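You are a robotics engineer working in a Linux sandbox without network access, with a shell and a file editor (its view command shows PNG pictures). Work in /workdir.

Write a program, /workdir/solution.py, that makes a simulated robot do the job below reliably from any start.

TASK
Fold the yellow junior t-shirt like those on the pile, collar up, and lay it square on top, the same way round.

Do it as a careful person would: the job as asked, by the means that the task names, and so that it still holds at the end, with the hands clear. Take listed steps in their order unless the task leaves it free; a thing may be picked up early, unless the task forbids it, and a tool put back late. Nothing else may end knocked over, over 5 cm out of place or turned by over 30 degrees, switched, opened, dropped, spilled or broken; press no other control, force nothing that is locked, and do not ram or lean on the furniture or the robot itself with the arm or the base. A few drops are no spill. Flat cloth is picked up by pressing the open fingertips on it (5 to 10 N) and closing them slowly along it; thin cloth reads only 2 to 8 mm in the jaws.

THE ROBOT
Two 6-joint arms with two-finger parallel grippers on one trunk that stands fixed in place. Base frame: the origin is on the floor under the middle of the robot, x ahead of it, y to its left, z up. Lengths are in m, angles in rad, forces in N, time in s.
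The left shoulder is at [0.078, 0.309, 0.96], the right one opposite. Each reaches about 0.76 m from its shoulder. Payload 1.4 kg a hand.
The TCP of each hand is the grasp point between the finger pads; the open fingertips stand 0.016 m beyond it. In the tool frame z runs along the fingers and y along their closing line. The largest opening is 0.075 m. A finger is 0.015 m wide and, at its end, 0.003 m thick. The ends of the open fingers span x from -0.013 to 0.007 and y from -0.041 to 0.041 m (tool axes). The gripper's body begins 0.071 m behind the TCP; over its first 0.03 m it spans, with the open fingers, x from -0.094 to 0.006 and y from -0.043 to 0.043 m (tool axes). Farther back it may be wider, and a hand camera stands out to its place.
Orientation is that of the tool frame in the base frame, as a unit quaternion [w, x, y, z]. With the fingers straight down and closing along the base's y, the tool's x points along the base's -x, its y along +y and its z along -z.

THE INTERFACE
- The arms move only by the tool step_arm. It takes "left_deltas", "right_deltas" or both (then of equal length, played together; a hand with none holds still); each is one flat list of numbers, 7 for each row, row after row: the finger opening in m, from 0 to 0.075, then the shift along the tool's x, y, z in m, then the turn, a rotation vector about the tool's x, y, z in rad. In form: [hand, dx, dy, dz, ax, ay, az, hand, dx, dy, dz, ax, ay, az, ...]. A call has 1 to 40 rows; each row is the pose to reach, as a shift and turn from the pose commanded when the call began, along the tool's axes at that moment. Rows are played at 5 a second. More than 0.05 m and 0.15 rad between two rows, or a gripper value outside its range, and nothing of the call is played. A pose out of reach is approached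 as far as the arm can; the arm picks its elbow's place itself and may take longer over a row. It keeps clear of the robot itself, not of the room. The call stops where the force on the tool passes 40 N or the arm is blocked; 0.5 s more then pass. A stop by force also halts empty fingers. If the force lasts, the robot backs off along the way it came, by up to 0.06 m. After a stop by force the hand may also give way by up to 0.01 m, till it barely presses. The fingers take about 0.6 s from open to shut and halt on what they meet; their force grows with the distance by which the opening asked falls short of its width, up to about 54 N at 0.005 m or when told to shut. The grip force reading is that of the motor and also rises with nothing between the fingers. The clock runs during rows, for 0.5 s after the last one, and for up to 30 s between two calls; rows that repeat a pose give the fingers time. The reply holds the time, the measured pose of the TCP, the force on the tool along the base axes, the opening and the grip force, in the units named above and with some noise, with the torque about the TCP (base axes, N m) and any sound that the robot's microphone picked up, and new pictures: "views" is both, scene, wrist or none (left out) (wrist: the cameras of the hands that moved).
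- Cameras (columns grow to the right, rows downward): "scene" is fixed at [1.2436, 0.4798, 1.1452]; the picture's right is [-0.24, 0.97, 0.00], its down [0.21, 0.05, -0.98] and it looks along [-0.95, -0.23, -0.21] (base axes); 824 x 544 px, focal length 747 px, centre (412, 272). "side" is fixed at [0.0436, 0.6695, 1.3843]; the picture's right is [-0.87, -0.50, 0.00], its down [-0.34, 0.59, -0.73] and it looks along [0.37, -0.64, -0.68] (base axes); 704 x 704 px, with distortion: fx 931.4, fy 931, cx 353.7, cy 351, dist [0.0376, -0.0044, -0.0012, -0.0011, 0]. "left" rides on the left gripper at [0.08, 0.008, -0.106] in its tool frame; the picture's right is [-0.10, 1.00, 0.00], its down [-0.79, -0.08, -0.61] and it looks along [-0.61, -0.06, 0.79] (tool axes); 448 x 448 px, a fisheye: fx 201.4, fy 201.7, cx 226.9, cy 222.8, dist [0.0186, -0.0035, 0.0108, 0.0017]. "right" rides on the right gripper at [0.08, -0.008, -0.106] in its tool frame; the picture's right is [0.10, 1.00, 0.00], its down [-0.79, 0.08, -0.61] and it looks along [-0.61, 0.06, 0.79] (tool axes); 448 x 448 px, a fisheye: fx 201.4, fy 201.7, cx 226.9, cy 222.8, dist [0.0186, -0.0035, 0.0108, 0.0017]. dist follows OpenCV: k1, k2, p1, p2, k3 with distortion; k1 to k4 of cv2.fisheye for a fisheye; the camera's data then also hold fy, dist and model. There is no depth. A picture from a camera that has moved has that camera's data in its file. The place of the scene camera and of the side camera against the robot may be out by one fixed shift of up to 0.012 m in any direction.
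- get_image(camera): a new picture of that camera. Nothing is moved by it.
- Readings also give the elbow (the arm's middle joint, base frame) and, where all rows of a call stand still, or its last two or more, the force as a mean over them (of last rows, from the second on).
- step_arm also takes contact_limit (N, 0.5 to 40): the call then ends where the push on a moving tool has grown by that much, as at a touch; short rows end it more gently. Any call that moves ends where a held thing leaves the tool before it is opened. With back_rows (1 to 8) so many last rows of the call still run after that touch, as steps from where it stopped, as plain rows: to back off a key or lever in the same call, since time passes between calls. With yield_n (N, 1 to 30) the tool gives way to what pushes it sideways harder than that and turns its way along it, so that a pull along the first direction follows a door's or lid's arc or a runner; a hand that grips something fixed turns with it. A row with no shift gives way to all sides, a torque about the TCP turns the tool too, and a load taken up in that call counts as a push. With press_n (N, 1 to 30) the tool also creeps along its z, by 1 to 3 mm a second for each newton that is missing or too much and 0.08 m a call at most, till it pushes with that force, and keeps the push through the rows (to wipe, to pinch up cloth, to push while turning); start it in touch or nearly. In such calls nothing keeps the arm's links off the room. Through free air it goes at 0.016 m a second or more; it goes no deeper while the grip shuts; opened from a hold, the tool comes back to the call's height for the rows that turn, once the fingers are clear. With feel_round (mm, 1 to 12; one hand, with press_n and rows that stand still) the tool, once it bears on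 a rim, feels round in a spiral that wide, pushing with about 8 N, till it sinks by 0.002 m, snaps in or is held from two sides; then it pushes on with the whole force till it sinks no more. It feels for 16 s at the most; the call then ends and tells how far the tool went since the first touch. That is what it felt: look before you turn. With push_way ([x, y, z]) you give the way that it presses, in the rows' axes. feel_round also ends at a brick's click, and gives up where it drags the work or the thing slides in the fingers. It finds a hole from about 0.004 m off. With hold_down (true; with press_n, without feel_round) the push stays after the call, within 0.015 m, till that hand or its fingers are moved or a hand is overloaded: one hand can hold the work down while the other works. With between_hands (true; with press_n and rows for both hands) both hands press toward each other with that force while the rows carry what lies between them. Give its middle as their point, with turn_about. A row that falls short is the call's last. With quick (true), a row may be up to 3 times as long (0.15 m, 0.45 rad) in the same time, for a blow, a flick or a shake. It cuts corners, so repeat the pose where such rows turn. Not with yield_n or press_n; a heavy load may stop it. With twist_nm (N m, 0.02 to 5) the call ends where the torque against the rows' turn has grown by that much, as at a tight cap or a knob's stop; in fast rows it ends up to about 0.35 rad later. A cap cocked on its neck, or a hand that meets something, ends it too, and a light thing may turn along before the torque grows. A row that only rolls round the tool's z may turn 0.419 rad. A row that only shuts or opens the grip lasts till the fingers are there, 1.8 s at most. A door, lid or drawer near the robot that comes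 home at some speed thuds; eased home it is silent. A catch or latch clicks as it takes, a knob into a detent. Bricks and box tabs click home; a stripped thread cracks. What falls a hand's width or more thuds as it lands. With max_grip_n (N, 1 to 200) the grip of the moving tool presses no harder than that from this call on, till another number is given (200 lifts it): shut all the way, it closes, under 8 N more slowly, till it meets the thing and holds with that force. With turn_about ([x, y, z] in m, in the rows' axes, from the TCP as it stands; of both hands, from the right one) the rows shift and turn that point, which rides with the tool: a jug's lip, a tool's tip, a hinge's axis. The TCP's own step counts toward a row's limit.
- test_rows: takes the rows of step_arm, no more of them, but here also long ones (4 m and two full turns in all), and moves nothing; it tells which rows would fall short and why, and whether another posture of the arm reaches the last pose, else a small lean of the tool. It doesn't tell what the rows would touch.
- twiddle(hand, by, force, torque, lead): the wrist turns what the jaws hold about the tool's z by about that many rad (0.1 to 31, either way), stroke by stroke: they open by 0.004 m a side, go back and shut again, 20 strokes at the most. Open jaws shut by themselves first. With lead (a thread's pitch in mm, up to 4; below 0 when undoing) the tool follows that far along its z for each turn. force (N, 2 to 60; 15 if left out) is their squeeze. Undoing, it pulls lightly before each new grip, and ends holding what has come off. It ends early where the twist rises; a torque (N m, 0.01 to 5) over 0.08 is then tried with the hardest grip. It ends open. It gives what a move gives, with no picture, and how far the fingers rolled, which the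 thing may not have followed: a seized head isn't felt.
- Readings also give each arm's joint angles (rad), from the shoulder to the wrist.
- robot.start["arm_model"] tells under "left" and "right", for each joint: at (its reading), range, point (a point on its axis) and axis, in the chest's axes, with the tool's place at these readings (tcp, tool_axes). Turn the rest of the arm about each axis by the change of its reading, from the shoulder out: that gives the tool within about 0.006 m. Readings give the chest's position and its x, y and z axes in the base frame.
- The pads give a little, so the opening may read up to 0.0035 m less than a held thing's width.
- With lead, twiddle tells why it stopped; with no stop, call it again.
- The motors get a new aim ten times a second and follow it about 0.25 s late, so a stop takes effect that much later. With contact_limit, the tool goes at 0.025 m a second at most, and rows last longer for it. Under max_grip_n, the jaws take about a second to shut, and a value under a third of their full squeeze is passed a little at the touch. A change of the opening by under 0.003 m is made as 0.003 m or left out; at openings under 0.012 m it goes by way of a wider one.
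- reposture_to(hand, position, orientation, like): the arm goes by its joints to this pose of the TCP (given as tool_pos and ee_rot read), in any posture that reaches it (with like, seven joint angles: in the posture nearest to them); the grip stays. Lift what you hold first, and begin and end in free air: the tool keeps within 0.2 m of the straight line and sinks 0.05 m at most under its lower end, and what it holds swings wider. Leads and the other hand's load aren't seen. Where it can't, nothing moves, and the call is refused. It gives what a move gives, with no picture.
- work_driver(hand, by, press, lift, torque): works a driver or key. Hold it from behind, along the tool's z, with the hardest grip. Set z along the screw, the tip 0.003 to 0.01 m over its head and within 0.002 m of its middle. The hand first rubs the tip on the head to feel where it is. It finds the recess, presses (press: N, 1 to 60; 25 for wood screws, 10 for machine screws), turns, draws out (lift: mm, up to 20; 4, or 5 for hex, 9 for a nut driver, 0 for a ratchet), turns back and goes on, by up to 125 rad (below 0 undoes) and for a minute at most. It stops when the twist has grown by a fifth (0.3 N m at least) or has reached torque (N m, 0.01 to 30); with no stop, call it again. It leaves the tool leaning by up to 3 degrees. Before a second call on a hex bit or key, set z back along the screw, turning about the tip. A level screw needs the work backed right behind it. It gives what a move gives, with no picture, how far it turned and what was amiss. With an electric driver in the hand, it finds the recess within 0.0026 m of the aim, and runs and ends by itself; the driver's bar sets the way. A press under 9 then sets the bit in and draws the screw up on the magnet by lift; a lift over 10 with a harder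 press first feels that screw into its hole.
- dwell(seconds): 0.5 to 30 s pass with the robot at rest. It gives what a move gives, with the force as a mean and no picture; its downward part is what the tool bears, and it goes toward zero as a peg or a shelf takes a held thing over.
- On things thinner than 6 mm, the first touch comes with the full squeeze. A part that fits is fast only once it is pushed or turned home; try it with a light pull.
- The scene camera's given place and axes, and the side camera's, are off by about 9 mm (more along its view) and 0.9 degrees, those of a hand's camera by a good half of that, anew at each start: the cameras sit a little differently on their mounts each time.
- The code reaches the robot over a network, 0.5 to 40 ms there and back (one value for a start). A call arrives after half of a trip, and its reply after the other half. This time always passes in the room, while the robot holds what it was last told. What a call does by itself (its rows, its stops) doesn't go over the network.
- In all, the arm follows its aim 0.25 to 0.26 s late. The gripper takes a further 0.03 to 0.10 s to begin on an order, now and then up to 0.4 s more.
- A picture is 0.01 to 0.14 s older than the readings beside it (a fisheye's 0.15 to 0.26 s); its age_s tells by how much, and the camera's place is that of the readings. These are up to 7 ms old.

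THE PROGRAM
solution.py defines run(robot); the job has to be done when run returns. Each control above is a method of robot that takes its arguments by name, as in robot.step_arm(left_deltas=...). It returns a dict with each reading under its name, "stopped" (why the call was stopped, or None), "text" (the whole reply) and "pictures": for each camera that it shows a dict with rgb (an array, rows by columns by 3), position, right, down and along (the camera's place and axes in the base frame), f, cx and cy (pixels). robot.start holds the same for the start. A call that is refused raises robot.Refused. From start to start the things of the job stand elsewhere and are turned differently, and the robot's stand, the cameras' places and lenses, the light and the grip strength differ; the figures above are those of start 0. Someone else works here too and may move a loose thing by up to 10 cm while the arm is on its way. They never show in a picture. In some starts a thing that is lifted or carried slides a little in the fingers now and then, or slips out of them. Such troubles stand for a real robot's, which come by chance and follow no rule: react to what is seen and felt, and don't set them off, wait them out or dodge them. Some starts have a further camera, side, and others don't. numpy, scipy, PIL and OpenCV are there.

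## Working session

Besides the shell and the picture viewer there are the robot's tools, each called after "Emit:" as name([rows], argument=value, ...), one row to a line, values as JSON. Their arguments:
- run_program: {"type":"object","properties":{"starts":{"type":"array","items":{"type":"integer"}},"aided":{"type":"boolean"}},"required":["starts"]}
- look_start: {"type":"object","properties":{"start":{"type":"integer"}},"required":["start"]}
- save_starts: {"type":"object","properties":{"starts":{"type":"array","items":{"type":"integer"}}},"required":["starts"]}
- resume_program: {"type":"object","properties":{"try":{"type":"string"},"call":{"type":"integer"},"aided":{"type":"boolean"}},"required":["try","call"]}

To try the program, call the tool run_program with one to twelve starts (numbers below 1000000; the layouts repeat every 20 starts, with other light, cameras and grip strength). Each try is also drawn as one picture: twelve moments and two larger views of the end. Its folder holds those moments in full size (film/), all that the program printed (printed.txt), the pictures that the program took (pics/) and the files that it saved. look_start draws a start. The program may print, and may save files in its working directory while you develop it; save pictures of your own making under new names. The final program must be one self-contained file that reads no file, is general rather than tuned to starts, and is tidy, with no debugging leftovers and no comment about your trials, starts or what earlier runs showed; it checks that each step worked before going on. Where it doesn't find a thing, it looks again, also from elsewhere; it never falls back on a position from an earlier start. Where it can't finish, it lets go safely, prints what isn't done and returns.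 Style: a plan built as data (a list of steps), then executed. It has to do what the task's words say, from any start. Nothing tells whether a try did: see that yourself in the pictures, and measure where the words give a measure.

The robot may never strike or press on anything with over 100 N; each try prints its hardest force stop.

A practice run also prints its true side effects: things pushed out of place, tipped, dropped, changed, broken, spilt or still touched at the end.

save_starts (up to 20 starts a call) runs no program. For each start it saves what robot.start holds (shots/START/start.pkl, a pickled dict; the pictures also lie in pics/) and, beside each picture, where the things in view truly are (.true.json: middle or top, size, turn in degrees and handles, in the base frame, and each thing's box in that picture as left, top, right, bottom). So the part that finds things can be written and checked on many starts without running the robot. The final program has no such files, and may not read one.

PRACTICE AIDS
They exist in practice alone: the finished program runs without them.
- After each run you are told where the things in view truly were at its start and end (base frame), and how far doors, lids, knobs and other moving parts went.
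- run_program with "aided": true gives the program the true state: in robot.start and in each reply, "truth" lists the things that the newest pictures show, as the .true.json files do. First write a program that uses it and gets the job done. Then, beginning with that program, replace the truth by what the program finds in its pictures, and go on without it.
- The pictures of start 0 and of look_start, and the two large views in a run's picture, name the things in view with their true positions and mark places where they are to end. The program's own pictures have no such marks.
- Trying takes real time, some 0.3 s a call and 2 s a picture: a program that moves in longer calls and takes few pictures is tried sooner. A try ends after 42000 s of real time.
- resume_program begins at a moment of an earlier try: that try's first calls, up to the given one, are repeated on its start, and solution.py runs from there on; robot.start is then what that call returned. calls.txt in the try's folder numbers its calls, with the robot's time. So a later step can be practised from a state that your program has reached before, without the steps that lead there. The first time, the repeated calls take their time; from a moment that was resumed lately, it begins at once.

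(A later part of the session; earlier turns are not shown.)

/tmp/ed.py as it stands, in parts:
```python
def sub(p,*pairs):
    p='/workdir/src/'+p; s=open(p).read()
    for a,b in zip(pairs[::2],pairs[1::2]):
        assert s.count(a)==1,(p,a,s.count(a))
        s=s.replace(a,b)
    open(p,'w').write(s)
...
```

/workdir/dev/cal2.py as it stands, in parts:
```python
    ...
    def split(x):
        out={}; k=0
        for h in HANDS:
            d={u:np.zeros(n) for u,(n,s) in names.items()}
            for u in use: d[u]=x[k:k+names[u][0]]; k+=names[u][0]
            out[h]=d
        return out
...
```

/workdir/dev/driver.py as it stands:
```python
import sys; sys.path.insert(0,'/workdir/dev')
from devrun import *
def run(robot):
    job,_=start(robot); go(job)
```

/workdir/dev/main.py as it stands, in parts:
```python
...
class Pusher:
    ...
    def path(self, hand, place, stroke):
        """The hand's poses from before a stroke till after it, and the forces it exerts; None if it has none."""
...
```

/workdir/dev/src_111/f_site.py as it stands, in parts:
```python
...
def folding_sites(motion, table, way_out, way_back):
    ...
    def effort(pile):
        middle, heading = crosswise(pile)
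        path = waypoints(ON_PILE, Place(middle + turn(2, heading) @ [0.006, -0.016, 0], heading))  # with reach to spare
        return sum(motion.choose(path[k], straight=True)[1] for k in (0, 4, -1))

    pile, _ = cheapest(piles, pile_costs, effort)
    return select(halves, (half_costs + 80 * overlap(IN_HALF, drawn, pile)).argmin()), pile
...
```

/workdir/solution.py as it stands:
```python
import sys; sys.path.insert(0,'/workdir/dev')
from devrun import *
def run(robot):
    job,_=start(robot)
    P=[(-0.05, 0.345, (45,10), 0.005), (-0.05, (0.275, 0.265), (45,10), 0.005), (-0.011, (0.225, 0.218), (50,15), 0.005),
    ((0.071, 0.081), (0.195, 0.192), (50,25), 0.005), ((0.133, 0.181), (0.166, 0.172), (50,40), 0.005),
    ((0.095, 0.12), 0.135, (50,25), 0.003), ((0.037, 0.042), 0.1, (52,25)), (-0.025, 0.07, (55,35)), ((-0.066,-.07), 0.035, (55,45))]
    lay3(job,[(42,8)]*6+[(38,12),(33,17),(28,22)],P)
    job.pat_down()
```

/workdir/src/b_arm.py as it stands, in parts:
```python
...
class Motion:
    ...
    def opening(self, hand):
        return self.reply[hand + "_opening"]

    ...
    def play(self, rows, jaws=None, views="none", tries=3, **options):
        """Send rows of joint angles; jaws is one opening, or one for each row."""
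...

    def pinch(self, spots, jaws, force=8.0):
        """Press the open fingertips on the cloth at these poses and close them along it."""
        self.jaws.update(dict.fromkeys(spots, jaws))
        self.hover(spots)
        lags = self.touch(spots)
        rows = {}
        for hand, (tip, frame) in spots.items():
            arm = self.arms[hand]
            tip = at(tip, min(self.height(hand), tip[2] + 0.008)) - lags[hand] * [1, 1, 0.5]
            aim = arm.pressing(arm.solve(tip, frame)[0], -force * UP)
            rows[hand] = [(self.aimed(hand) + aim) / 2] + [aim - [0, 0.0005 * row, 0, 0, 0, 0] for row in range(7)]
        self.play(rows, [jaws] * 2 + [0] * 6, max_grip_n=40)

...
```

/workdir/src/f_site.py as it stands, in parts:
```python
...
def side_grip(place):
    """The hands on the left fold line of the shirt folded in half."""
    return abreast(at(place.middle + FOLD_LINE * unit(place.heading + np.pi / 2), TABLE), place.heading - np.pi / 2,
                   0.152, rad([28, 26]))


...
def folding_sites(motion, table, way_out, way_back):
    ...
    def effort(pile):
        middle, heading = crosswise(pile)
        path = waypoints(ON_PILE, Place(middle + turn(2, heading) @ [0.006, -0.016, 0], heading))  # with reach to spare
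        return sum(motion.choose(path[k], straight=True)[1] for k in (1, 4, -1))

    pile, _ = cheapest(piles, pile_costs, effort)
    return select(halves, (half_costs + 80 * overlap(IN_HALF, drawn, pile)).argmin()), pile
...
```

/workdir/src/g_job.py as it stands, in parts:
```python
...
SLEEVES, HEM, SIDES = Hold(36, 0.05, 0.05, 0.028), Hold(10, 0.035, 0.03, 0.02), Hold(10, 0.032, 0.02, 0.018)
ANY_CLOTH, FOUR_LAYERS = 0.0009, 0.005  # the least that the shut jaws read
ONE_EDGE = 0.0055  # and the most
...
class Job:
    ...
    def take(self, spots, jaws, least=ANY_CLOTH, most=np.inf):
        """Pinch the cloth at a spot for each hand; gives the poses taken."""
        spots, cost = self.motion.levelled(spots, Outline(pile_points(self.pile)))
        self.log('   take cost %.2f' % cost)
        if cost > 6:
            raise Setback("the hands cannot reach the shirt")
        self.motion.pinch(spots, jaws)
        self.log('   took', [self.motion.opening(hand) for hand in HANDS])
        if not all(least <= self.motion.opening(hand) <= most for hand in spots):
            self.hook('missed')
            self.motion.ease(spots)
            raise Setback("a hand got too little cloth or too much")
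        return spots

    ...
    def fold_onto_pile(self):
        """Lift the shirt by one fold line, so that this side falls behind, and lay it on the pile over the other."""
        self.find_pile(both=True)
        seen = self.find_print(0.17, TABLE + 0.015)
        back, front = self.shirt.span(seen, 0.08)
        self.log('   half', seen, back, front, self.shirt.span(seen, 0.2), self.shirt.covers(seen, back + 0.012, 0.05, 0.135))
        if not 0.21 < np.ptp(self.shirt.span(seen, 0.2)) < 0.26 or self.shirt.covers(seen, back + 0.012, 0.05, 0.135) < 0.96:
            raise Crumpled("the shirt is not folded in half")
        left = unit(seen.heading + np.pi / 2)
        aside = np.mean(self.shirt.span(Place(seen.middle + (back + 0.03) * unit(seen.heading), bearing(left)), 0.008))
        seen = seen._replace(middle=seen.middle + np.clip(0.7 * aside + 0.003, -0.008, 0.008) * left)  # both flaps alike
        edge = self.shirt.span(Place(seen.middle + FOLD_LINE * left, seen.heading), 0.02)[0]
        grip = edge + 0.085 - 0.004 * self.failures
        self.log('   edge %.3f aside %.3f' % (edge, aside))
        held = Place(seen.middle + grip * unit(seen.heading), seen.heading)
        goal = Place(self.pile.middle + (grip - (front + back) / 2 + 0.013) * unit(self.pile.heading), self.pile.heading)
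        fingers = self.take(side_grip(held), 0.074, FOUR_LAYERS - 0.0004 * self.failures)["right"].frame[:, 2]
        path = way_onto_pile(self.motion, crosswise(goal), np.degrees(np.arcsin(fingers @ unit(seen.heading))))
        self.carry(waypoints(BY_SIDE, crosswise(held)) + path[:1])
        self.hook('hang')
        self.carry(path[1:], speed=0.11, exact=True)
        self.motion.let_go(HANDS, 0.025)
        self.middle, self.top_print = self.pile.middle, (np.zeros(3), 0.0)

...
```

```bash
cd /workdir/runs; grep -n "take cost\|took\|SETBACK\|>> fold\|   half\|edge \|flat" 111_start426/log.txt | cut -c1-220; grep -n "take cost\|took\|SETBACK\|>> fold\|   half\|edge \|flat" 111_start446/log.txt | cut -c1-220; ls 111_start426/pics | tail -80 | tr '\n' ' '
```

```text
18:   take cost 0.38
23:   took [0.0034, 0.0036]
48:   take cost 0.07
54:   took [0.0026, 0.0031]
117:>> SETBACK Setback('a move ended early (the hand fell short)')
204:>> SETBACK Setback('a move ended early (the hand fell short)')
230:>> fold_in_half
235:   flat Place(middle=array([0.554, 0.249, 0.   ]), heading=np.float64(-0.25557471013496225)) [-0.154  0.163] 1.0 0.134424
236:   take cost 0.06
242:   took [0.0026, 0.0]
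245:>> SETBACK Setback('a hand got too little cloth or too much')
250:>> fold_in_half
255:   flat Place(middle=array([0.548, 0.253, 0.   ]), heading=np.float64(-0.2643192621311336)) [-0.151  0.168] 1.0 0.132688
256:   take cost 0.05
262:   took [0.0029, 0.0018]
277:>> fold_onto_pile
284:   half Place(middle=array([0.422, 0.173, 0.   ]), heading=np.float64(1.1221932457580976)) -0.12886367210320251 0.1117624553272832 (np.float64(-0.12886367210320251), np.float64(0.1117624553272832)) 1.0
285:   edge -0.128 aside -0.007
286:   take cost 0.00
291:   took [0.0065, 0.0047]
294:>> SETBACK Setback('a hand got too little cloth or too much')
299:>> fold_onto_pile
306:   half Place(middle=array([0.393, 0.187, 0.   ]), heading=np.float64(1.1011855457003838)) -0.1296572786226051 0.11205069349519052 (np.float64(-0.1296572786226051), np.float64(0.11205069349519052)) 0.9820576277178716
307:   edge -0.127 aside -0.024
308:   take cost 0.04
313:   took [0.0112, 0.0055]
18:   take cost 0.23
23:   took [0.0033, 0.003]
48:   take cost 0.10
54:   took [0.003, 0.0033]
116:>> SETBACK Setback('a move ended early (the hand fell short)')
188:>> fold_in_half
193:   flat Place(middle=array([0.553, 0.248, 0.   ]), heading=np.float64(-0.26447760543512083)) [-0.151  0.165] 1.0 0.13491999999999998
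194:   take cost 0.06
200:   took [0.003, 0.0011]
215:>> fold_onto_pile
222:   half Place(middle=array([0.411, 0.173, 0.   ]), heading=np.float64(1.1629050510113716)) -0.12679193393264931 0.11110248379867962 (np.float64(-0.12679193393264931), np.float64(0.11110248379867962)) 1.0
223:   edge -0.125 aside -0.004
224:   take cost 0.00
229:   took [0.0067, 0.0041]
232:>> SETBACK Setback('a hand got too little cloth or too much')
237:>> fold_onto_pile
244:   half Place(middle=array([0.384, 0.19 , 0.   ]), heading=np.float64(1.2181837782209501)) -0.12748329246632514 0.11331515309509717 (np.float64(-0.12748329246632514), np.float64(0.11331515309509717)) 0.99256871698451
245:   edge -0.119 aside -0.017
246:   take cost 0.06
251:   took [0.0089, 0.0067]
241_left.json 241_left.png 241_right.json 241_right.png 242_left.json 242_left.png 242_right.json 242_right.png 244_left.json 244_left.png 244_right.json 244_right.png 249_left.json 249_left.png 250_right.json 250_right.png 251_scene.json 251_scene.png 253_scene.json 253_scene.png 258_left.json 258_left.png 258_right.json 258_right.png 259_left.json 259_left.png 259_right.json 259_right.png 260_left.json 260_left.png 260_right.json 260_right.png 261_left.json 261_left.png 261_right.json 261_right.png 268_scene.json 268_scene.png 269_right.json 269_right.png 274_left.json 274_left.png 274_right.json 274_right.png 275_left.json 275_left.png 275_right.json 275_right.png 289_left.json 289_left.png 289_right.json 289_right.png 290_left.json 290_left.png 290_right.json 290_right.png 295_left.json 295_left.png 295_right.json 295_right.png 296_left.json 296_left.png 296_right.json 296_right.png 297_left.json 297_left.png 297_right.json 297_right.png 313_left.json 313_left.png 313_right.json 313_right.png 329_left.json 329_left.png 329_right.json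 329_right.png 344_left.json 344_left.png 344_right.json 344_right.png 
```

```bash
cd /workdir/runs; sed -n 108,120p 111_start426/log.txt | cut -c1-250; sed -n 230,262p 111_start426/log.txt | cut -c1-300; cat ../dev/raw.py; ls 111_start426/pics | tr '\n' ' ' | sed 's/[0-9]*_[a-z]*.json//g'
```

```text
  [80] step_arm t=217.6 real=1 rows=3 stop=None r:[0.609, -0.036, 0.822] F[-2, -1, 3] g0.0029
  [81] step_arm t=218.9 real=3 rows=4 stop=None r:[0.605, -0.036, 0.811] F[-3, -2, 7] g0.0029
  [82] step_arm t=219.7 real=2 rows=1 stop=None r:[0.604, -0.036, 0.811] F[8, 5, 5] g0.0029
  [83] step_arm t=220.4 real=2 rows=1 stop=None r:[0.604, -0.038, 0.81] F[7, 4, 6] g0.0029
  [84] step_arm t=221.1 real=2 rows=1 stop=None r:[0.603, -0.038, 0.81] F[6, 4, 6] g0.0029
  [85] step_arm t=221.8 real=2 rows=1 stop=None r:[0.602, -0.038, 0.809] F[2, 1, 7] g0.0029
  [86] step_arm t=222.6 real=2 rows=1 stop=None r:[0.601, -0.039, 0.809] F[6, 3, 7] g0.0029
  [87] step_arm t=223.4 real=2 rows=1 stop=None r:[0.599, -0.04, 0.809] F[1, 1, 7] g0.0029
  [88] reposture_to t=224.2 real=2 rows=0 stop=None r:[0.602, -0.039, 0.813] F[2, 1, 1] g0.0029
>> SETBACK Setback('a move ended early (the hand fell short)')
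  [90] step_arm t=225.7 real=3 rows=5 stop=None l:[0.361, 0.42, 0.99] F[-1, -1, -3] g0.0151 r:[0.597, -0.041, 0.893] F[3, 2, -1] g0.0029
>> room_to_fold
  [91] step_arm t=229.3 real=4 rows=15 stop=None l:[0.361, 0.42, 0.973] F[4, 1, 1] g0.0151 r:[0.65, -0.031, 0.945] F[4, 2, 0] g0.0148
>> fold_in_half
  [175] step_arm t=386.6 real=3 rows=14 stop=None l:[0.453, 0.285, 0.936] F[-4, 1, -1] g0.0146 r:[0.371, 0.093, 1.06] F[4, 3, 2] g0.0148
  [176] step_arm t=391.6 real=5 rows=21 stop=None l:[0.402, 0.311, 1.062] F[3, -1, 3] g0.0146 r:[0.478, 0.134, 0.987] F[-3, -4, -1] g0.0148
  truth open 0.90 hem [[0.314, 0.46, 0.742], [0.225, 0.181, 0.742]] sleeves [[0.509, 0.024, 0.754], [0.603, 0.394, 0.741]] neck [0.653, 0.218, 0.742] corners [[0.306, 0.466, 0.747], [0.216, 0.18, 0.746], [0.509, 0.022, 0.746], [0.646, 0.42, 0.749]] top 0.767 pile (0.584 -0.151 100) (0.584 -0.152 101
== CK print call 176 t=391.6
   flat Place(middle=array([0.554, 0.249, 0.   ]), heading=np.float64(-0.25557471013496225)) [-0.154  0.163] 1.0 0.134424
   take cost 0.06
  [177] step_arm t=395.1 real=3 rows=9 stop=None l:[0.469, 0.412, 0.908] F[-4, -2, -1] g0.0317 r:[0.401, 0.133, 0.908] F[0, 0, 1] g0.0317
  [178] step_arm t=397.1 real=1 rows=7 stop=None l:[0.474, 0.416, 0.792] F[1, 1, 2] g0.0317 r:[0.4, 0.136, 0.784] F[2, 2, 1] g0.0317
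  [179] step_arm t=398.2 real=10 rows=3 stop=None l:[0.474, 0.416, 0.759] F[0, 0, 4] g0.0317 r:[0.402, 0.141, 0.763] F[-6, -9, 3] g0.0317
  [180] step_arm t=398.9 real=16 rows=1 stop=None l:[0.474, 0.416, 0.758] F[-2, -1, 7] g0.0317
  [181] step_arm t=405.9 real=188 rows=8 stop=None l:[0.469, 0.416, 0.758] F[0, -1, 10] g0.0026 r:[0.397, 0.141, 0.76] F[-2, -3, 8] g0.0
   took [0.0026, 0.0]
  truth open 0.88 hem [[0.314, 0.461, 0.741], [0.228, 0.179, 0.742]] sleeves [[0.5, 0.023, 0.751], [0.588, 0.402, 0.741]] neck [0.646, 0.228, 0.742] corners [[0.306, 0.466, 0.747], [0.219, 0.177, 0.746], [0.5, 0.022, 0.743], [0.628, 0.43, 0.749]] top 0.766
  [185] step_arm t=407.2 real=33 rows=3 stop=None l:[0.47, 0.416, 0.759] F[1, -1, 3] g0.0026 r:[0.398, 0.142, 0.763] F[6, 6, 6] g0.0
>> SETBACK Setback('a hand got too little cloth or too much')
  [187] step_arm t=409.4 real=51 rows=3 stop=None l:[0.47, 0.416, 0.759] F[0, 0, 2] g0.0294 r:[0.399, 0.144, 0.764] F[1, 1, 1] g0.0299
  [188] step_arm t=410.5 real=22 rows=3 stop=None l:[0.468, 0.421, 0.799] F[3, 1, -2] g0.0296 r:[0.39, 0.128, 0.801] F[5, 6, 0] g0.0299
  [189] step_arm t=412.1 real=1 rows=5 stop=None l:[0.466, 0.421, 0.907] F[0, -1, -2] g0.0296 r:[0.388, 0.124, 0.901] F[1, 1, -1] g0.0299
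  [190] step_arm t=412.8 real=1 rows=1 stop=None l:[0.467, 0.421, 0.927] F[0, 0, -2] g0.0296 r:[0.388, 0.124, 0.922] F[-4, -4, -3] g0.0299
>> fold_in_half
  [191] step_arm t=416.8 real=4 rows=17 stop=None l:[0.457, 0.284, 0.929] F[5, 0, 1] g0.0148 r:[0.367, 0.095, 1.061] F[3, 3, 2] g0.0148
  [192] step_arm t=421.7 real=4 rows=21 stop=None l:[0.402, 0.31, 1.063] F[3, 0, 3] g0.0148 r:[0.478, 0.134, 0.989] F[-5, -7, -2] g0.0148
  truth open 0.89 hem [[0.314, 0.461, 0.741], [0.225, 0.182, 0.742]] sleeves [[0.501, 0.023, 0.751], [0.588, 0.402, 0.741]] neck [0.646, 0.227, 0.742] corners [[0.305, 0.467, 0.745], [0.216, 0.181, 0.746], [0.5, 0.022, 0.743], [0.629, 0.43, 0.748]] top 0.766 pile (0.584 -0.151 100) (0.584 -0.152 101
== CK print call 192 t=421.7
   flat Place(middle=array([0.548, 0.253, 0.   ]), heading=np.float64(-0.2643192621311336)) [-0.151  0.168] 1.0 0.132688
   take cost 0.05
  [193] step_arm t=425.4 real=3 rows=9 stop=None l:[0.464, 0.415, 0.909] F[1, 1, 0] g0.0317 r:[0.394, 0.134, 0.909] F[1, 0, 1] g0.032
  [194] step_arm t=427.4 real=2 rows=7 stop=None l:[0.469, 0.417, 0.792] F[0, 0, 2] g0.0317 r:[0.39, 0.134, 0.789] F[-3, -5, 1] g0.032
  [195] step_arm t=428.5 real=12 rows=3 stop=None l:[0.468, 0.416, 0.759] F[0, 0, 3] g0.0317 r:[0.395, 0.141, 0.763] F[0, -1, 2] g0.032
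  [196] step_arm t=429.2 real=14 rows=1 stop=None l:[0.468, 0.417, 0.758] F[-2, -1, 7] g0.0317
  [197] step_arm t=432.4 real=75 rows=8 stop=None l:[0.465, 0.416, 0.758] F[-1, 0, 10] g0.0029 r:[0.391, 0.141, 0.761] F[1, 0, 11] g0.0018
   took [0.0029, 0.0018]
#!/usr/bin/env python3
"""raw.py size cols run/pic ...: raw pictures"""
import sys,geo,cv2,numpy as np,glob
from PIL import Image
ims=[]
for a in sys.argv[3:]:
    d,ps=a.split('/')
    for p in ps.split(','):
        f=glob.glob(f'/workdir/runs/{d}/pics/{p}*.png')[0]; im=np.array(Image.open(f).convert('RGB'))
        if im.shape[0]==448: im=cv2.resize(im[0:330,60:390],(500,500),interpolation=cv2.INTER_CUBIC)
        cv2.putText(im,d[-3:]+' '+p,(5,20),0,.7,(255,255,255),2); ims.append(im)
geo.sheet(ims,int(sys.argv[2]),'/workdir/v/s.png',int(sys.argv[1]))
 000_left.png  000_right.png  000_scene.png  000_side.png  001_left.png  001_right.png  002_left.png  002_right.png  004_left.png  004_right.png  005_left.png  005_right.png  007_left.png  007_right.png  008_left.png  008_right.png  010_left.png  010_right.png  011_left.png  011_right.png  013_left.png  013_right.png  014_left.png  014_right.png  016_left.png  016_right.png  032_scene.png  033_right.png  039_left.png  039_right.png  041_left.png  041_right.png  052_scene.png  053_right.png  059_left.png  059_right.png  060_left.png  060_right.png  062_left.png  062_right.png  079_left.png  079_right.png  098_left.png  098_right.png  111_scene.png  113_left.png  113_right.png  114_left.png  114_right.png  115_left.png  115_right.png  133_left.png  133_right.png  149_left.png  149_right.png  166_left.png  166_right.png  182_scene.png  184_left.png  184_right.png  185_left.png  185_right.png  186_left.png  186_right.png  204_left.png  204_right.png  205_left.png  205_right.png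  207_left.png  207_right.png  213_left.png  214_right.png  215_scene.png  217_scene.png  222_left.png  222_right.png  223_left.png  223_right.png  233_scene.png  234_right.png  239_left.png  239_right.png  240_left.png  240_right.png  241_left.png  241_right.png  242_left.png  242_right.png  244_left.png  244_right.png  249_left.png  250_right.png  251_scene.png  253_scene.png  258_left.png  258_right.png  259_left.png  259_right.png  260_left.png  260_right.png  261_left.png  261_right.png  268_scene.png  269_right.png  274_left.png  274_right.png  275_left.png  275_right.png  289_left.png  289_right.png  290_left.png  290_right.png  295_left.png  295_right.png  296_left.png  296_right.png  297_left.png  297_right.png  313_left.png  313_right.png  329_left.png  329_right.png  344_left.png  344_right.png 
```

```bash
cd /workdir/dev; rm -f ../v/s.png; python3 raw.py 500 3 111_start426/213_left,214_right,215_scene,205_right,249_left,250_right
```

```text
(no output)
```

View /workdir/v/s.png

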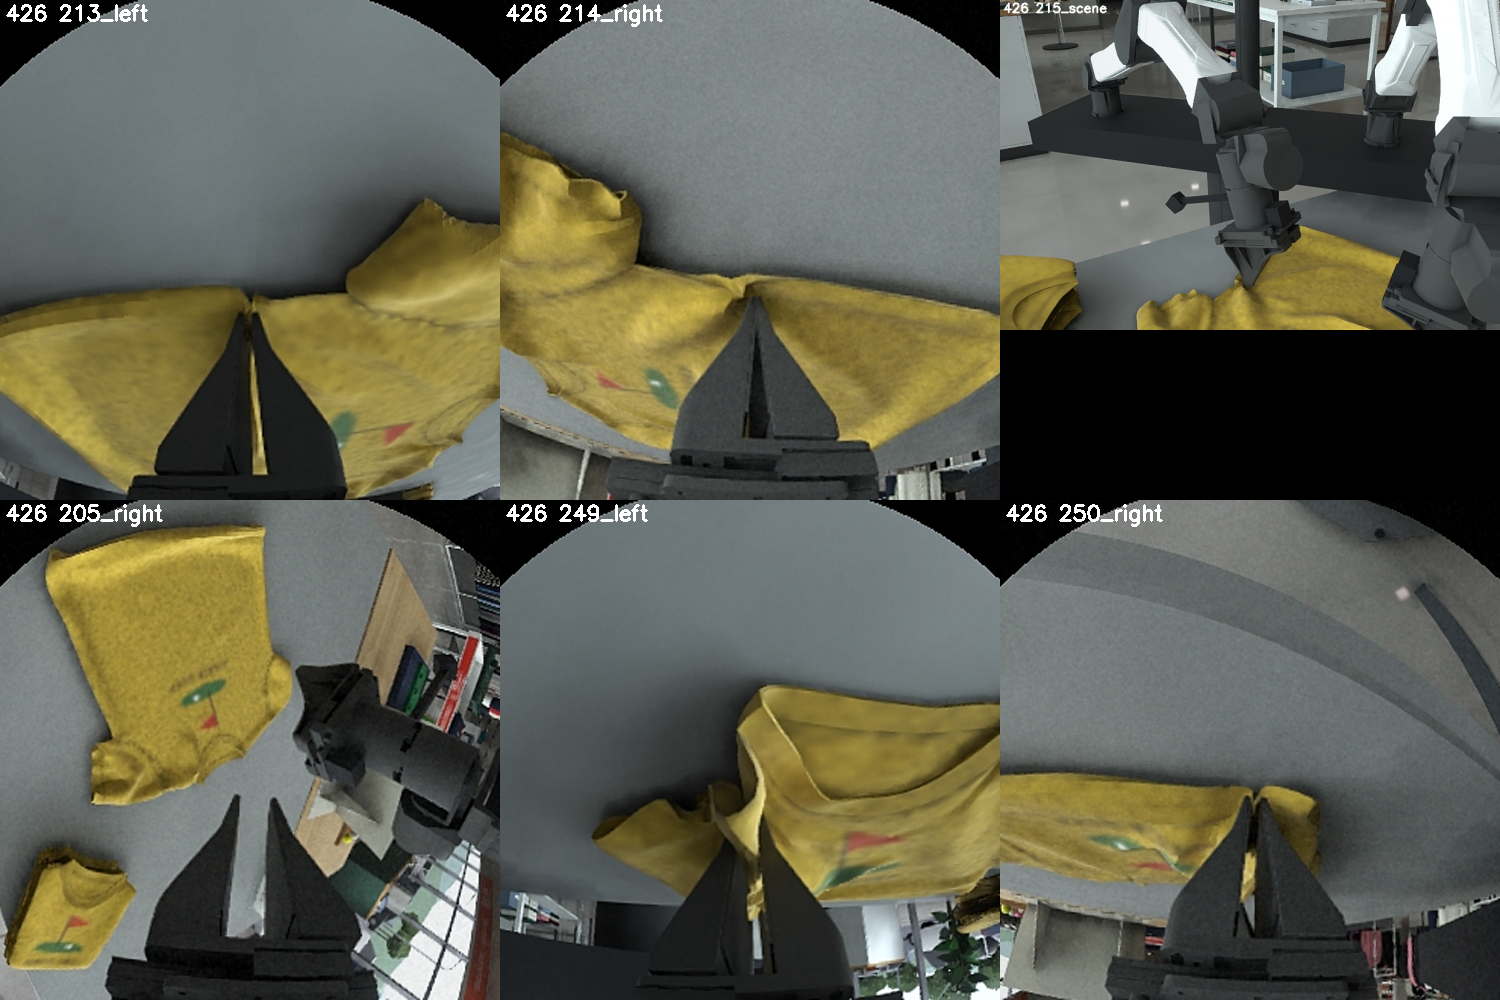

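```bash
cd /workdir/runs; python3 - <<'EOF'
import glob,re,os
for d in sorted(glob.glob('/workdir/runs/*_start*')):
    n=int(os.path.basename(d)[:3])
    if n<71 or not os.path.exists(d+'/log.txt'): continue
    L=open(d+'/log.txt').read().split('\n'); step=None; out=[]
    for i,l in enumerate(L):
        if l.startswith('>> ') and not l.startswith('>> SET'): step=l[3:]
        if l.startswith('   took') and step=='fold_in_half': out.append('H'+l[8:])
        if l.startswith('   took') and step=='fold_onto_pile': out.append('S'+l[8:])
    if out and (len(out)>2 or any(min(eval(o[1:]))<(.0056 if o[0]=='S' else .002) for o in out)): print(os.path.basename(d),*out)
EOF
```

```text
071_start101 H[0.0032, 0.003] S[0.0046, 0.0046]
071_start112 H[0.0032, 0.0035] S[0.0053, 0.006]
075_start131 H[0.0021, 0.0026] S[0.0055, 0.006]
080_start141 H[0.0032, 0.0026] S[0.0037, 0.0058] S[0.0061, 0.0097]
080_start149 H[0.002, 0.002] S[0.0036, 0.0064] S[0.006, 0.0096]
080_start152 H[0.003, 0.0025] S[0.0045, 0.0065] S[0.0061, 0.0084]
081_start163 H[0.0031, 0.0018] S[0.0073, 0.0052]
083_start191 H[0.0034, 0.0031] S[0.0052, 0.0065]
095_start104 H[0.0022, 0.0017] S[0.0058, 0.0065]
095_start106 H[0.0035, 0.0] H[0.0035, 0.0029] S[0.007, 0.0067]
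095_start116 H[0.003, 0.0015]
095_start126 H[0.0032, 0.0019] S[0.006, 0.0058]
096_start204 H[0.0032, 0.0016] S[0.0062, 0.006]
098_start240 H[0.0029, 0.0029] S[0.0062, 0.0054]
098_start260 H[0.0036, 0.0] H[0.0034, 0.0022]
107_start240 H[0.0037, 0.0019] S[0.0061, 0.007]
108_start260 H[0.0031, 0.002] S[0.0028, 0.0064] S[0.0, 0.0067]
108_start264 H[0.0021, 0.0018] S[0.0059, 0.007]
109_start260 H[0.0036, 0.0022] S[0.005, 0.0059]
109_start262 H[0.0032, 0.0023] S[0.0052, 0.007]
109_start266 H[0.0032, 0.0019] H[0.0033, 0.0019]
109_start270 H[0.0023, 0.0029] S[0.0068, 0.0055]
109_start273 H[0.003, 0.0018] S[0.0064, 0.0057]
109_start284 H[0.0022, 0.0] H[0.0034, 0.0031] S[0.0065, 0.0056]
109_start300 H[0.0023, 0.003] H[0.0036, 0.003] S[0.0066, 0.0059]
111_start426 H[0.0026, 0.0] H[0.0029, 0.0018] S[0.0065, 0.0047] S[0.0112, 0.0055]
111_start440 H[0.0028, 0.0022] S[0.0064, 0.005]
111_start446 H[0.003, 0.0011] S[0.0067, 0.0041] S[0.0089, 0.0067]
```

```bash
cd /workdir/runs; python3 - <<'EOF'
import glob,re,os,numpy as np
rows=[]
for d in sorted(glob.glob('/workdir/runs/*_start*')):
    n=int(os.path.basename(d)[:3])
    if n<95 or not os.path.exists(d+'/log.txt'): continue
    L=open(d+'/log.txt').read().split('\n'); step=None
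    for i,l in enumerate(L):
        if l.startswith('>> ') and not l.startswith('>> SET'): step=l[3:]
        if l.startswith('   took') and step=='fold_in_half':
            j=i-1
            while 'take cost' not in L[j]: j-=1
            for h in 'lr':
                S=[re.search(h+r':(\[.*?\]) F(\[.*?\]) g([\d.]+)',x) for x in L[j+1:i]]; S=[(eval(m[1]),eval(m[2]),float(m[3])) for m in S if m]
                rows.append((S[-1][2],os.path.basename(d),h,len(S)-3,S[1],S[-2],S[-1]))
rows.sort()
for r in rows[:22]+rows[-60::4]: print('%.4f'%r[0],*r[1:4],'air',r[4][1],'touch',r[5][0],r[5][1],'pinch',np.round((np.array(r[6][0])-r[5][0])*1e3),r[6][1])
for h in 'lr':
  for k in (1,2,3):
    v=[r[0] for r in rows if r[2]==h and r[3]==k]
    if v: print(h,k,len(v),np.round(np.mean(v),4),np.round(np.min(v),4))
EOF
```

```text
0.0000 095_start106 r 1 air [2, 2, 0] touch [0.399, 0.144, 0.764] [-4, -5, 2] pinch [-4.  1. -4.] [-4, -5, 9]
0.0000 098_start260 r 1 air [-2, -4, 0] touch [0.394, 0.147, 0.762] [5, 4, 4] pinch [-6. -1. -3.] [-3, -3, 8]
0.0000 109_start284 r 1 air [-5, -6, 0] touch [0.397, 0.155, 0.767] [3, 5, 6] pinch [-6. -1. -3.] [-1, -2, 10]
0.0000 111_start426 r 1 air [2, 2, 1] touch [0.402, 0.141, 0.763] [-6, -9, 3] pinch [-5.  0. -3.] [-2, -3, 8]
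0.0011 111_start446 r 1 air [3, 5, 0] touch [0.399, 0.138, 0.763] [0, -1, 4] pinch [-4.  0. -3.] [-1, -2, 9]
0.0015 095_start116 r 2 air [0, -1, 1] touch [0.437, -0.009, 0.761] [0, 0, 8] pinch [-5. -2. -1.] [0, 1, 9]
0.0016 096_start204 r 1 air [-3, -6, 1] touch [0.4, 0.152, 0.767] [4, 4, 5] pinch [-4.  1. -3.] [2, 3, 10]
0.0017 095_start104 r 1 air [-3, -5, 1] touch [0.396, 0.153, 0.767] [5, 7, 5] pinch [-4.  0. -3.] [0, 0, 10]
0.0018 108_start264 r 1 air [-4, -6, 0] touch [0.4, 0.155, 0.767] [3, 3, 5] pinch [-5.  0. -4.] [3, 3, 11]
0.0018 109_start273 r 1 air [-4, -3, 1] touch [0.408, 0.112, 0.76] [2, 1, 4] pinch [-3. -1. -2.] [-1, -1, 11]
0.0018 111_start426 r 1 air [-3, -5, 1] touch [0.395, 0.141, 0.763] [0, -1, 2] pinch [-4.  0. -2.] [1, 0, 11]
0.0019 095_start126 r 1 air [-3, -5, 0] touch [0.403, 0.135, 0.764] [4, 4, 4] pinch [-4.  0. -4.] [-1, 0, 9]
0.0019 107_start240 r 1 air [1, 0, 1] touch [0.391, 0.143, 0.762] [3, 2, 7] pinch [-5.  1. -3.] [2, 3, 11]
0.0019 109_start266 r 1 air [-2, -4, 1] touch [0.408, 0.131, 0.763] [-2, -1, 6] pinch [-4.  0. -3.] [-6, -8, 10]
0.0019 109_start266 r 1 air [2, 3, 1] touch [0.412, 0.13, 0.764] [-3, -4, 1] pinch [-4.  1. -4.] [-3, -3, 8]
0.0020 095_start107 r 1 air [-1, 0, 1] touch [0.445, -0.01, 0.76] [0, 2, 6] pinch [-5. -1. -1.] [-3, -1, 10]
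0.0020 095_start113 r 1 air [-6, -8, 0] touch [0.402, 0.101, 0.76] [1, 2, 6] pinch [-4. -1. -2.] [2, 4, 11]
0.0020 108_start260 r 1 air [0, 0, 1] touch [0.428, 0.058, 0.76] [2, 3, 6] pinch [-3. -1. -3.] [-2, 0, 10]
0.0021 095_start119 l 2 air [0, 0, 2] touch [0.421, 0.278, 0.756] [-1, -1, 8] pinch [-5.  0.  0.] [-1, 0, 10]
0.0021 107_start254 l 1 air [0, 0, 1] touch [0.442, 0.273, 0.758] [0, 0, 6] pinch [-5.  1. -1.] [-1, -1, 11]
0.0021 108_start251 l 1 air [1, 0, 2] touch [0.446, 0.291, 0.757] [-1, -2, 7] pinch [-5.  1. -1.] [3, -1, 10]
0.0021 108_start251 r 1 air [0, 0, 1] touch [0.429, 0.016, 0.765] [2, 2, 5] pinch [-4.  0. -2.] [0, 0, 10]
0.0030 095_start110 r 2 air [-2, 0, 1] touch [0.458, -0.093, 0.759] [-1, -1, 8] pinch [-4. -1. -1.] [-3, -1, 11]
0.0030 108_start252 r 1 air [0, 1, 2] touch [0.453, -0.006, 0.761] [3, 2, 6] pinch [-5. -1. -2.] [0, 0, 10]
0.0030 111_start446 l 2 air [0, 0, 2] touch [0.474, 0.412, 0.758] [-2, 0, 6] pinch [-3.  1.  0.] [1, 0, 10]
0.0031 096_start224 l 2 air [0, 0, 0] touch [0.481, 0.42, 0.758] [-2, -1, 6] pinch [-2. -1. -1.] [-1, -1, 9]
0.0031 109_start284 r 1 air [-5, -7, 0] touch [0.367, 0.13, 0.764] [-2, -3, 6] pinch [-3.  1. -2.] [0, 0, 10]
0.0032 096_start238 l 2 air [0, 0, 1] touch [0.445, 0.381, 0.759] [0, 0, 10] pinch [-5.  0. -1.] [-1, -1, 10]
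0.0032 109_start266 l 2 air [2, 0, 1] touch [0.473, 0.408, 0.759] [1, -1, 6] pinch [-5.  0. -1.] [-1, 0, 10]
0.0032 111_start429 l 2 air [0, -1, 1] touch [0.46, 0.25, 0.758] [-3, -1, 8] pinch [-5.  0. -1.] [0, -1, 10]
0.0033 109_start266 l 2 air [1, -1, 0] touch [0.464, 0.412, 0.758] [-4, -1, 8] pinch [-4.  0.  0.] [1, 0, 11]
0.0034 109_start264 l 2 air [0, 0, 1] touch [0.483, 0.423, 0.758] [-1, -1, 8] pinch [-4. -1.  0.] [0, 0, 10]
0.0035 095_start106 l 2 air [-1, 0, 1] touch [0.463, 0.398, 0.758] [-3, -1, 8] pinch [-2.  0.  0.] [3, 1, 10]
0.0035 111_start420 r 1 air [1, 0, -1] touch [0.399, 0.186, 0.763] [-3, -4, 4] pinch [-5.  1. -3.] [2, 2, 10]
0.0036 107_start247 l 2 air [1, 0, 3] touch [0.453, 0.264, 0.76] [-2, -1, 12] pinch [-5.  0.  0.] [1, -1, 11]
0.0036 109_start260 l 2 air [1, -1, 2] touch [0.507, 0.434, 0.758] [-3, -1, 7] pinch [-2.  0.  0.] [1, 0, 11]
0.0037 107_start240 l 2 air [0, 0, 1] touch [0.477, 0.41, 0.758] [-5, -1, 8] pinch [-1.  0.  0.] [1, 0, 10]
l 1 18 0.003 0.0021
l 2 56 0.0031 0.0021
r 1 58 0.0023 0.0
r 2 16 0.0026 0.0015
```

```bash
cd /workdir/dev; cat > /tmp/e1.py <<'EOF'
from ed import *
sub('f_site.py','''for k in (1, 4, -1))

    pile''','''for k in (0, 4, -1))

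    pile''')
sub('b_arm.py','def pinch(self, spots, jaws, force=8.0):','def pinch(self, spots, jaws, force=9.0):',
'''[aim - [0, 0.0005 * row, 0, 0, 0, 0] for row in range(7)]
        self.play(rows, [jaws] * 2 + [0] * 6, max_grip_n=40)''','''[aim - [0, 0.0004 * row, 0, 0, 0, 0] for row in range(9)]
        self.play(rows, [jaws] * 4 + [0] * 6, max_grip_n=40)''')
sub('g_job.py','''ANY_CLOTH, FOUR_LAYERS = 0.0009, 0.005  # the least that the shut jaws read''','''ANY_CLOTH, TWO_LAYERS, FOUR_LAYERS = 0.0009, 0.003, 0.005  # the least that the shut jaws read''',
'''        if not all(least <= self.motion.opening(hand) <= most for hand in spots):''','''        openings = np.array([self.motion.opening(hand) for hand in spots])
        if np.any(openings < least) or np.any(openings > most):''',
'''        fingers = self.take(side_grip(held), 0.074, FOUR_LAYERS - 0.0004 * self.failures)["right"].frame[:, 2]
''','''        least = FOUR_LAYERS - 0.0004 * self.failures, TWO_LAYERS  # by the fold, the outer layers hold the inner ones
        fingers = self.take(side_grip(held), 0.074, least)["right"].frame[:, 2]
''')
EOF
PYTHONPATH=.:$PYTHONPATH python3 /tmp/e1.py && python3 build.py; (python3 t_w5.py 0 1 4 5 6 9 > /tmp/s1.txt &  python3 t_w5.py 2 3 14 17 18 19 > /tmp/s2.txt; wait); cat /tmp/s1.txt /tmp/s2.txt | sort -n | cut -c1-110
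```

```text
0 (0.54 0.17 55) A (0.56 0.00 45) unborne 0.034 margin -0.034 B (0.39 0.32 100) W (0.36 0.66 29) ov 0.000 [np.
1 (0.47 -0.47 7) A (0.46 0.08 55) unborne 0.000 margin 0.142 B (0.43 -0.26 80) W None ov 0.000 [np.float64(1.3
2 (0.44 -0.32 -24) A (0.54 0.02 55) unborne 0.000 margin 0.184 B (0.40 -0.28 80) W None ov 0.000 [np.float64(1
3 (0.51 -0.53 -12) A (0.49 0.06 55) unborne 0.000 margin 0.023 B (0.43 -0.26 70) W None ov 0.000 [np.float64(1
4 (0.69 -0.09 50) A (0.41 0.16 65) unborne 0.000 margin 0.051 B (0.58 -0.16 100) W None ov 0.000 [np.float64(1
5 (0.47 -0.35 12) A (0.51 0.04 55) unborne 0.000 margin 0.100 B (0.40 -0.26 59) W None ov 0.000 [np.float64(1.
6 (0.69 0.01 31) A (0.41 0.16 65) unborne 0.000 margin 0.042 B (0.58 -0.16 100) W None ov 0.000 [np.float64(1.
9 (0.39 -0.27 13) A (0.49 0.06 55) unborne 0.000 margin 0.164 B (0.43 -0.26 70) W None ov 0.000 [np.float64(1.
14 (0.29 -0.42 13) A (0.49 0.06 55) unborne 0.000 margin 0.166 B (0.40 -0.28 80) W None ov 0.000 [np.float64(1
17 (0.47 -0.22 14) A (0.49 0.08 55) unborne 0.000 margin 0.165 B (0.43 -0.24 70) W None ov 0.000 [np.float64(1
18 (0.64 -0.13 71) A (0.41 0.14 65) unborne 0.000 margin 0.069 B (0.58 -0.18 100) W None ov 0.000 [np.float64(
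19 (0.45 -0.47 -28) A (0.49 0.08 55) unborne 0.000 margin 0.076 B (0.43 -0.24 70) W None ov 0.000 [np.float64(
```

```bash
cd /workdir; cp dev/driver.py solution.py; cp -r src dev/src_124; df -h /workdir | tail -1
```

```text
/dev/vda        252G   41G   41G  50% /
```

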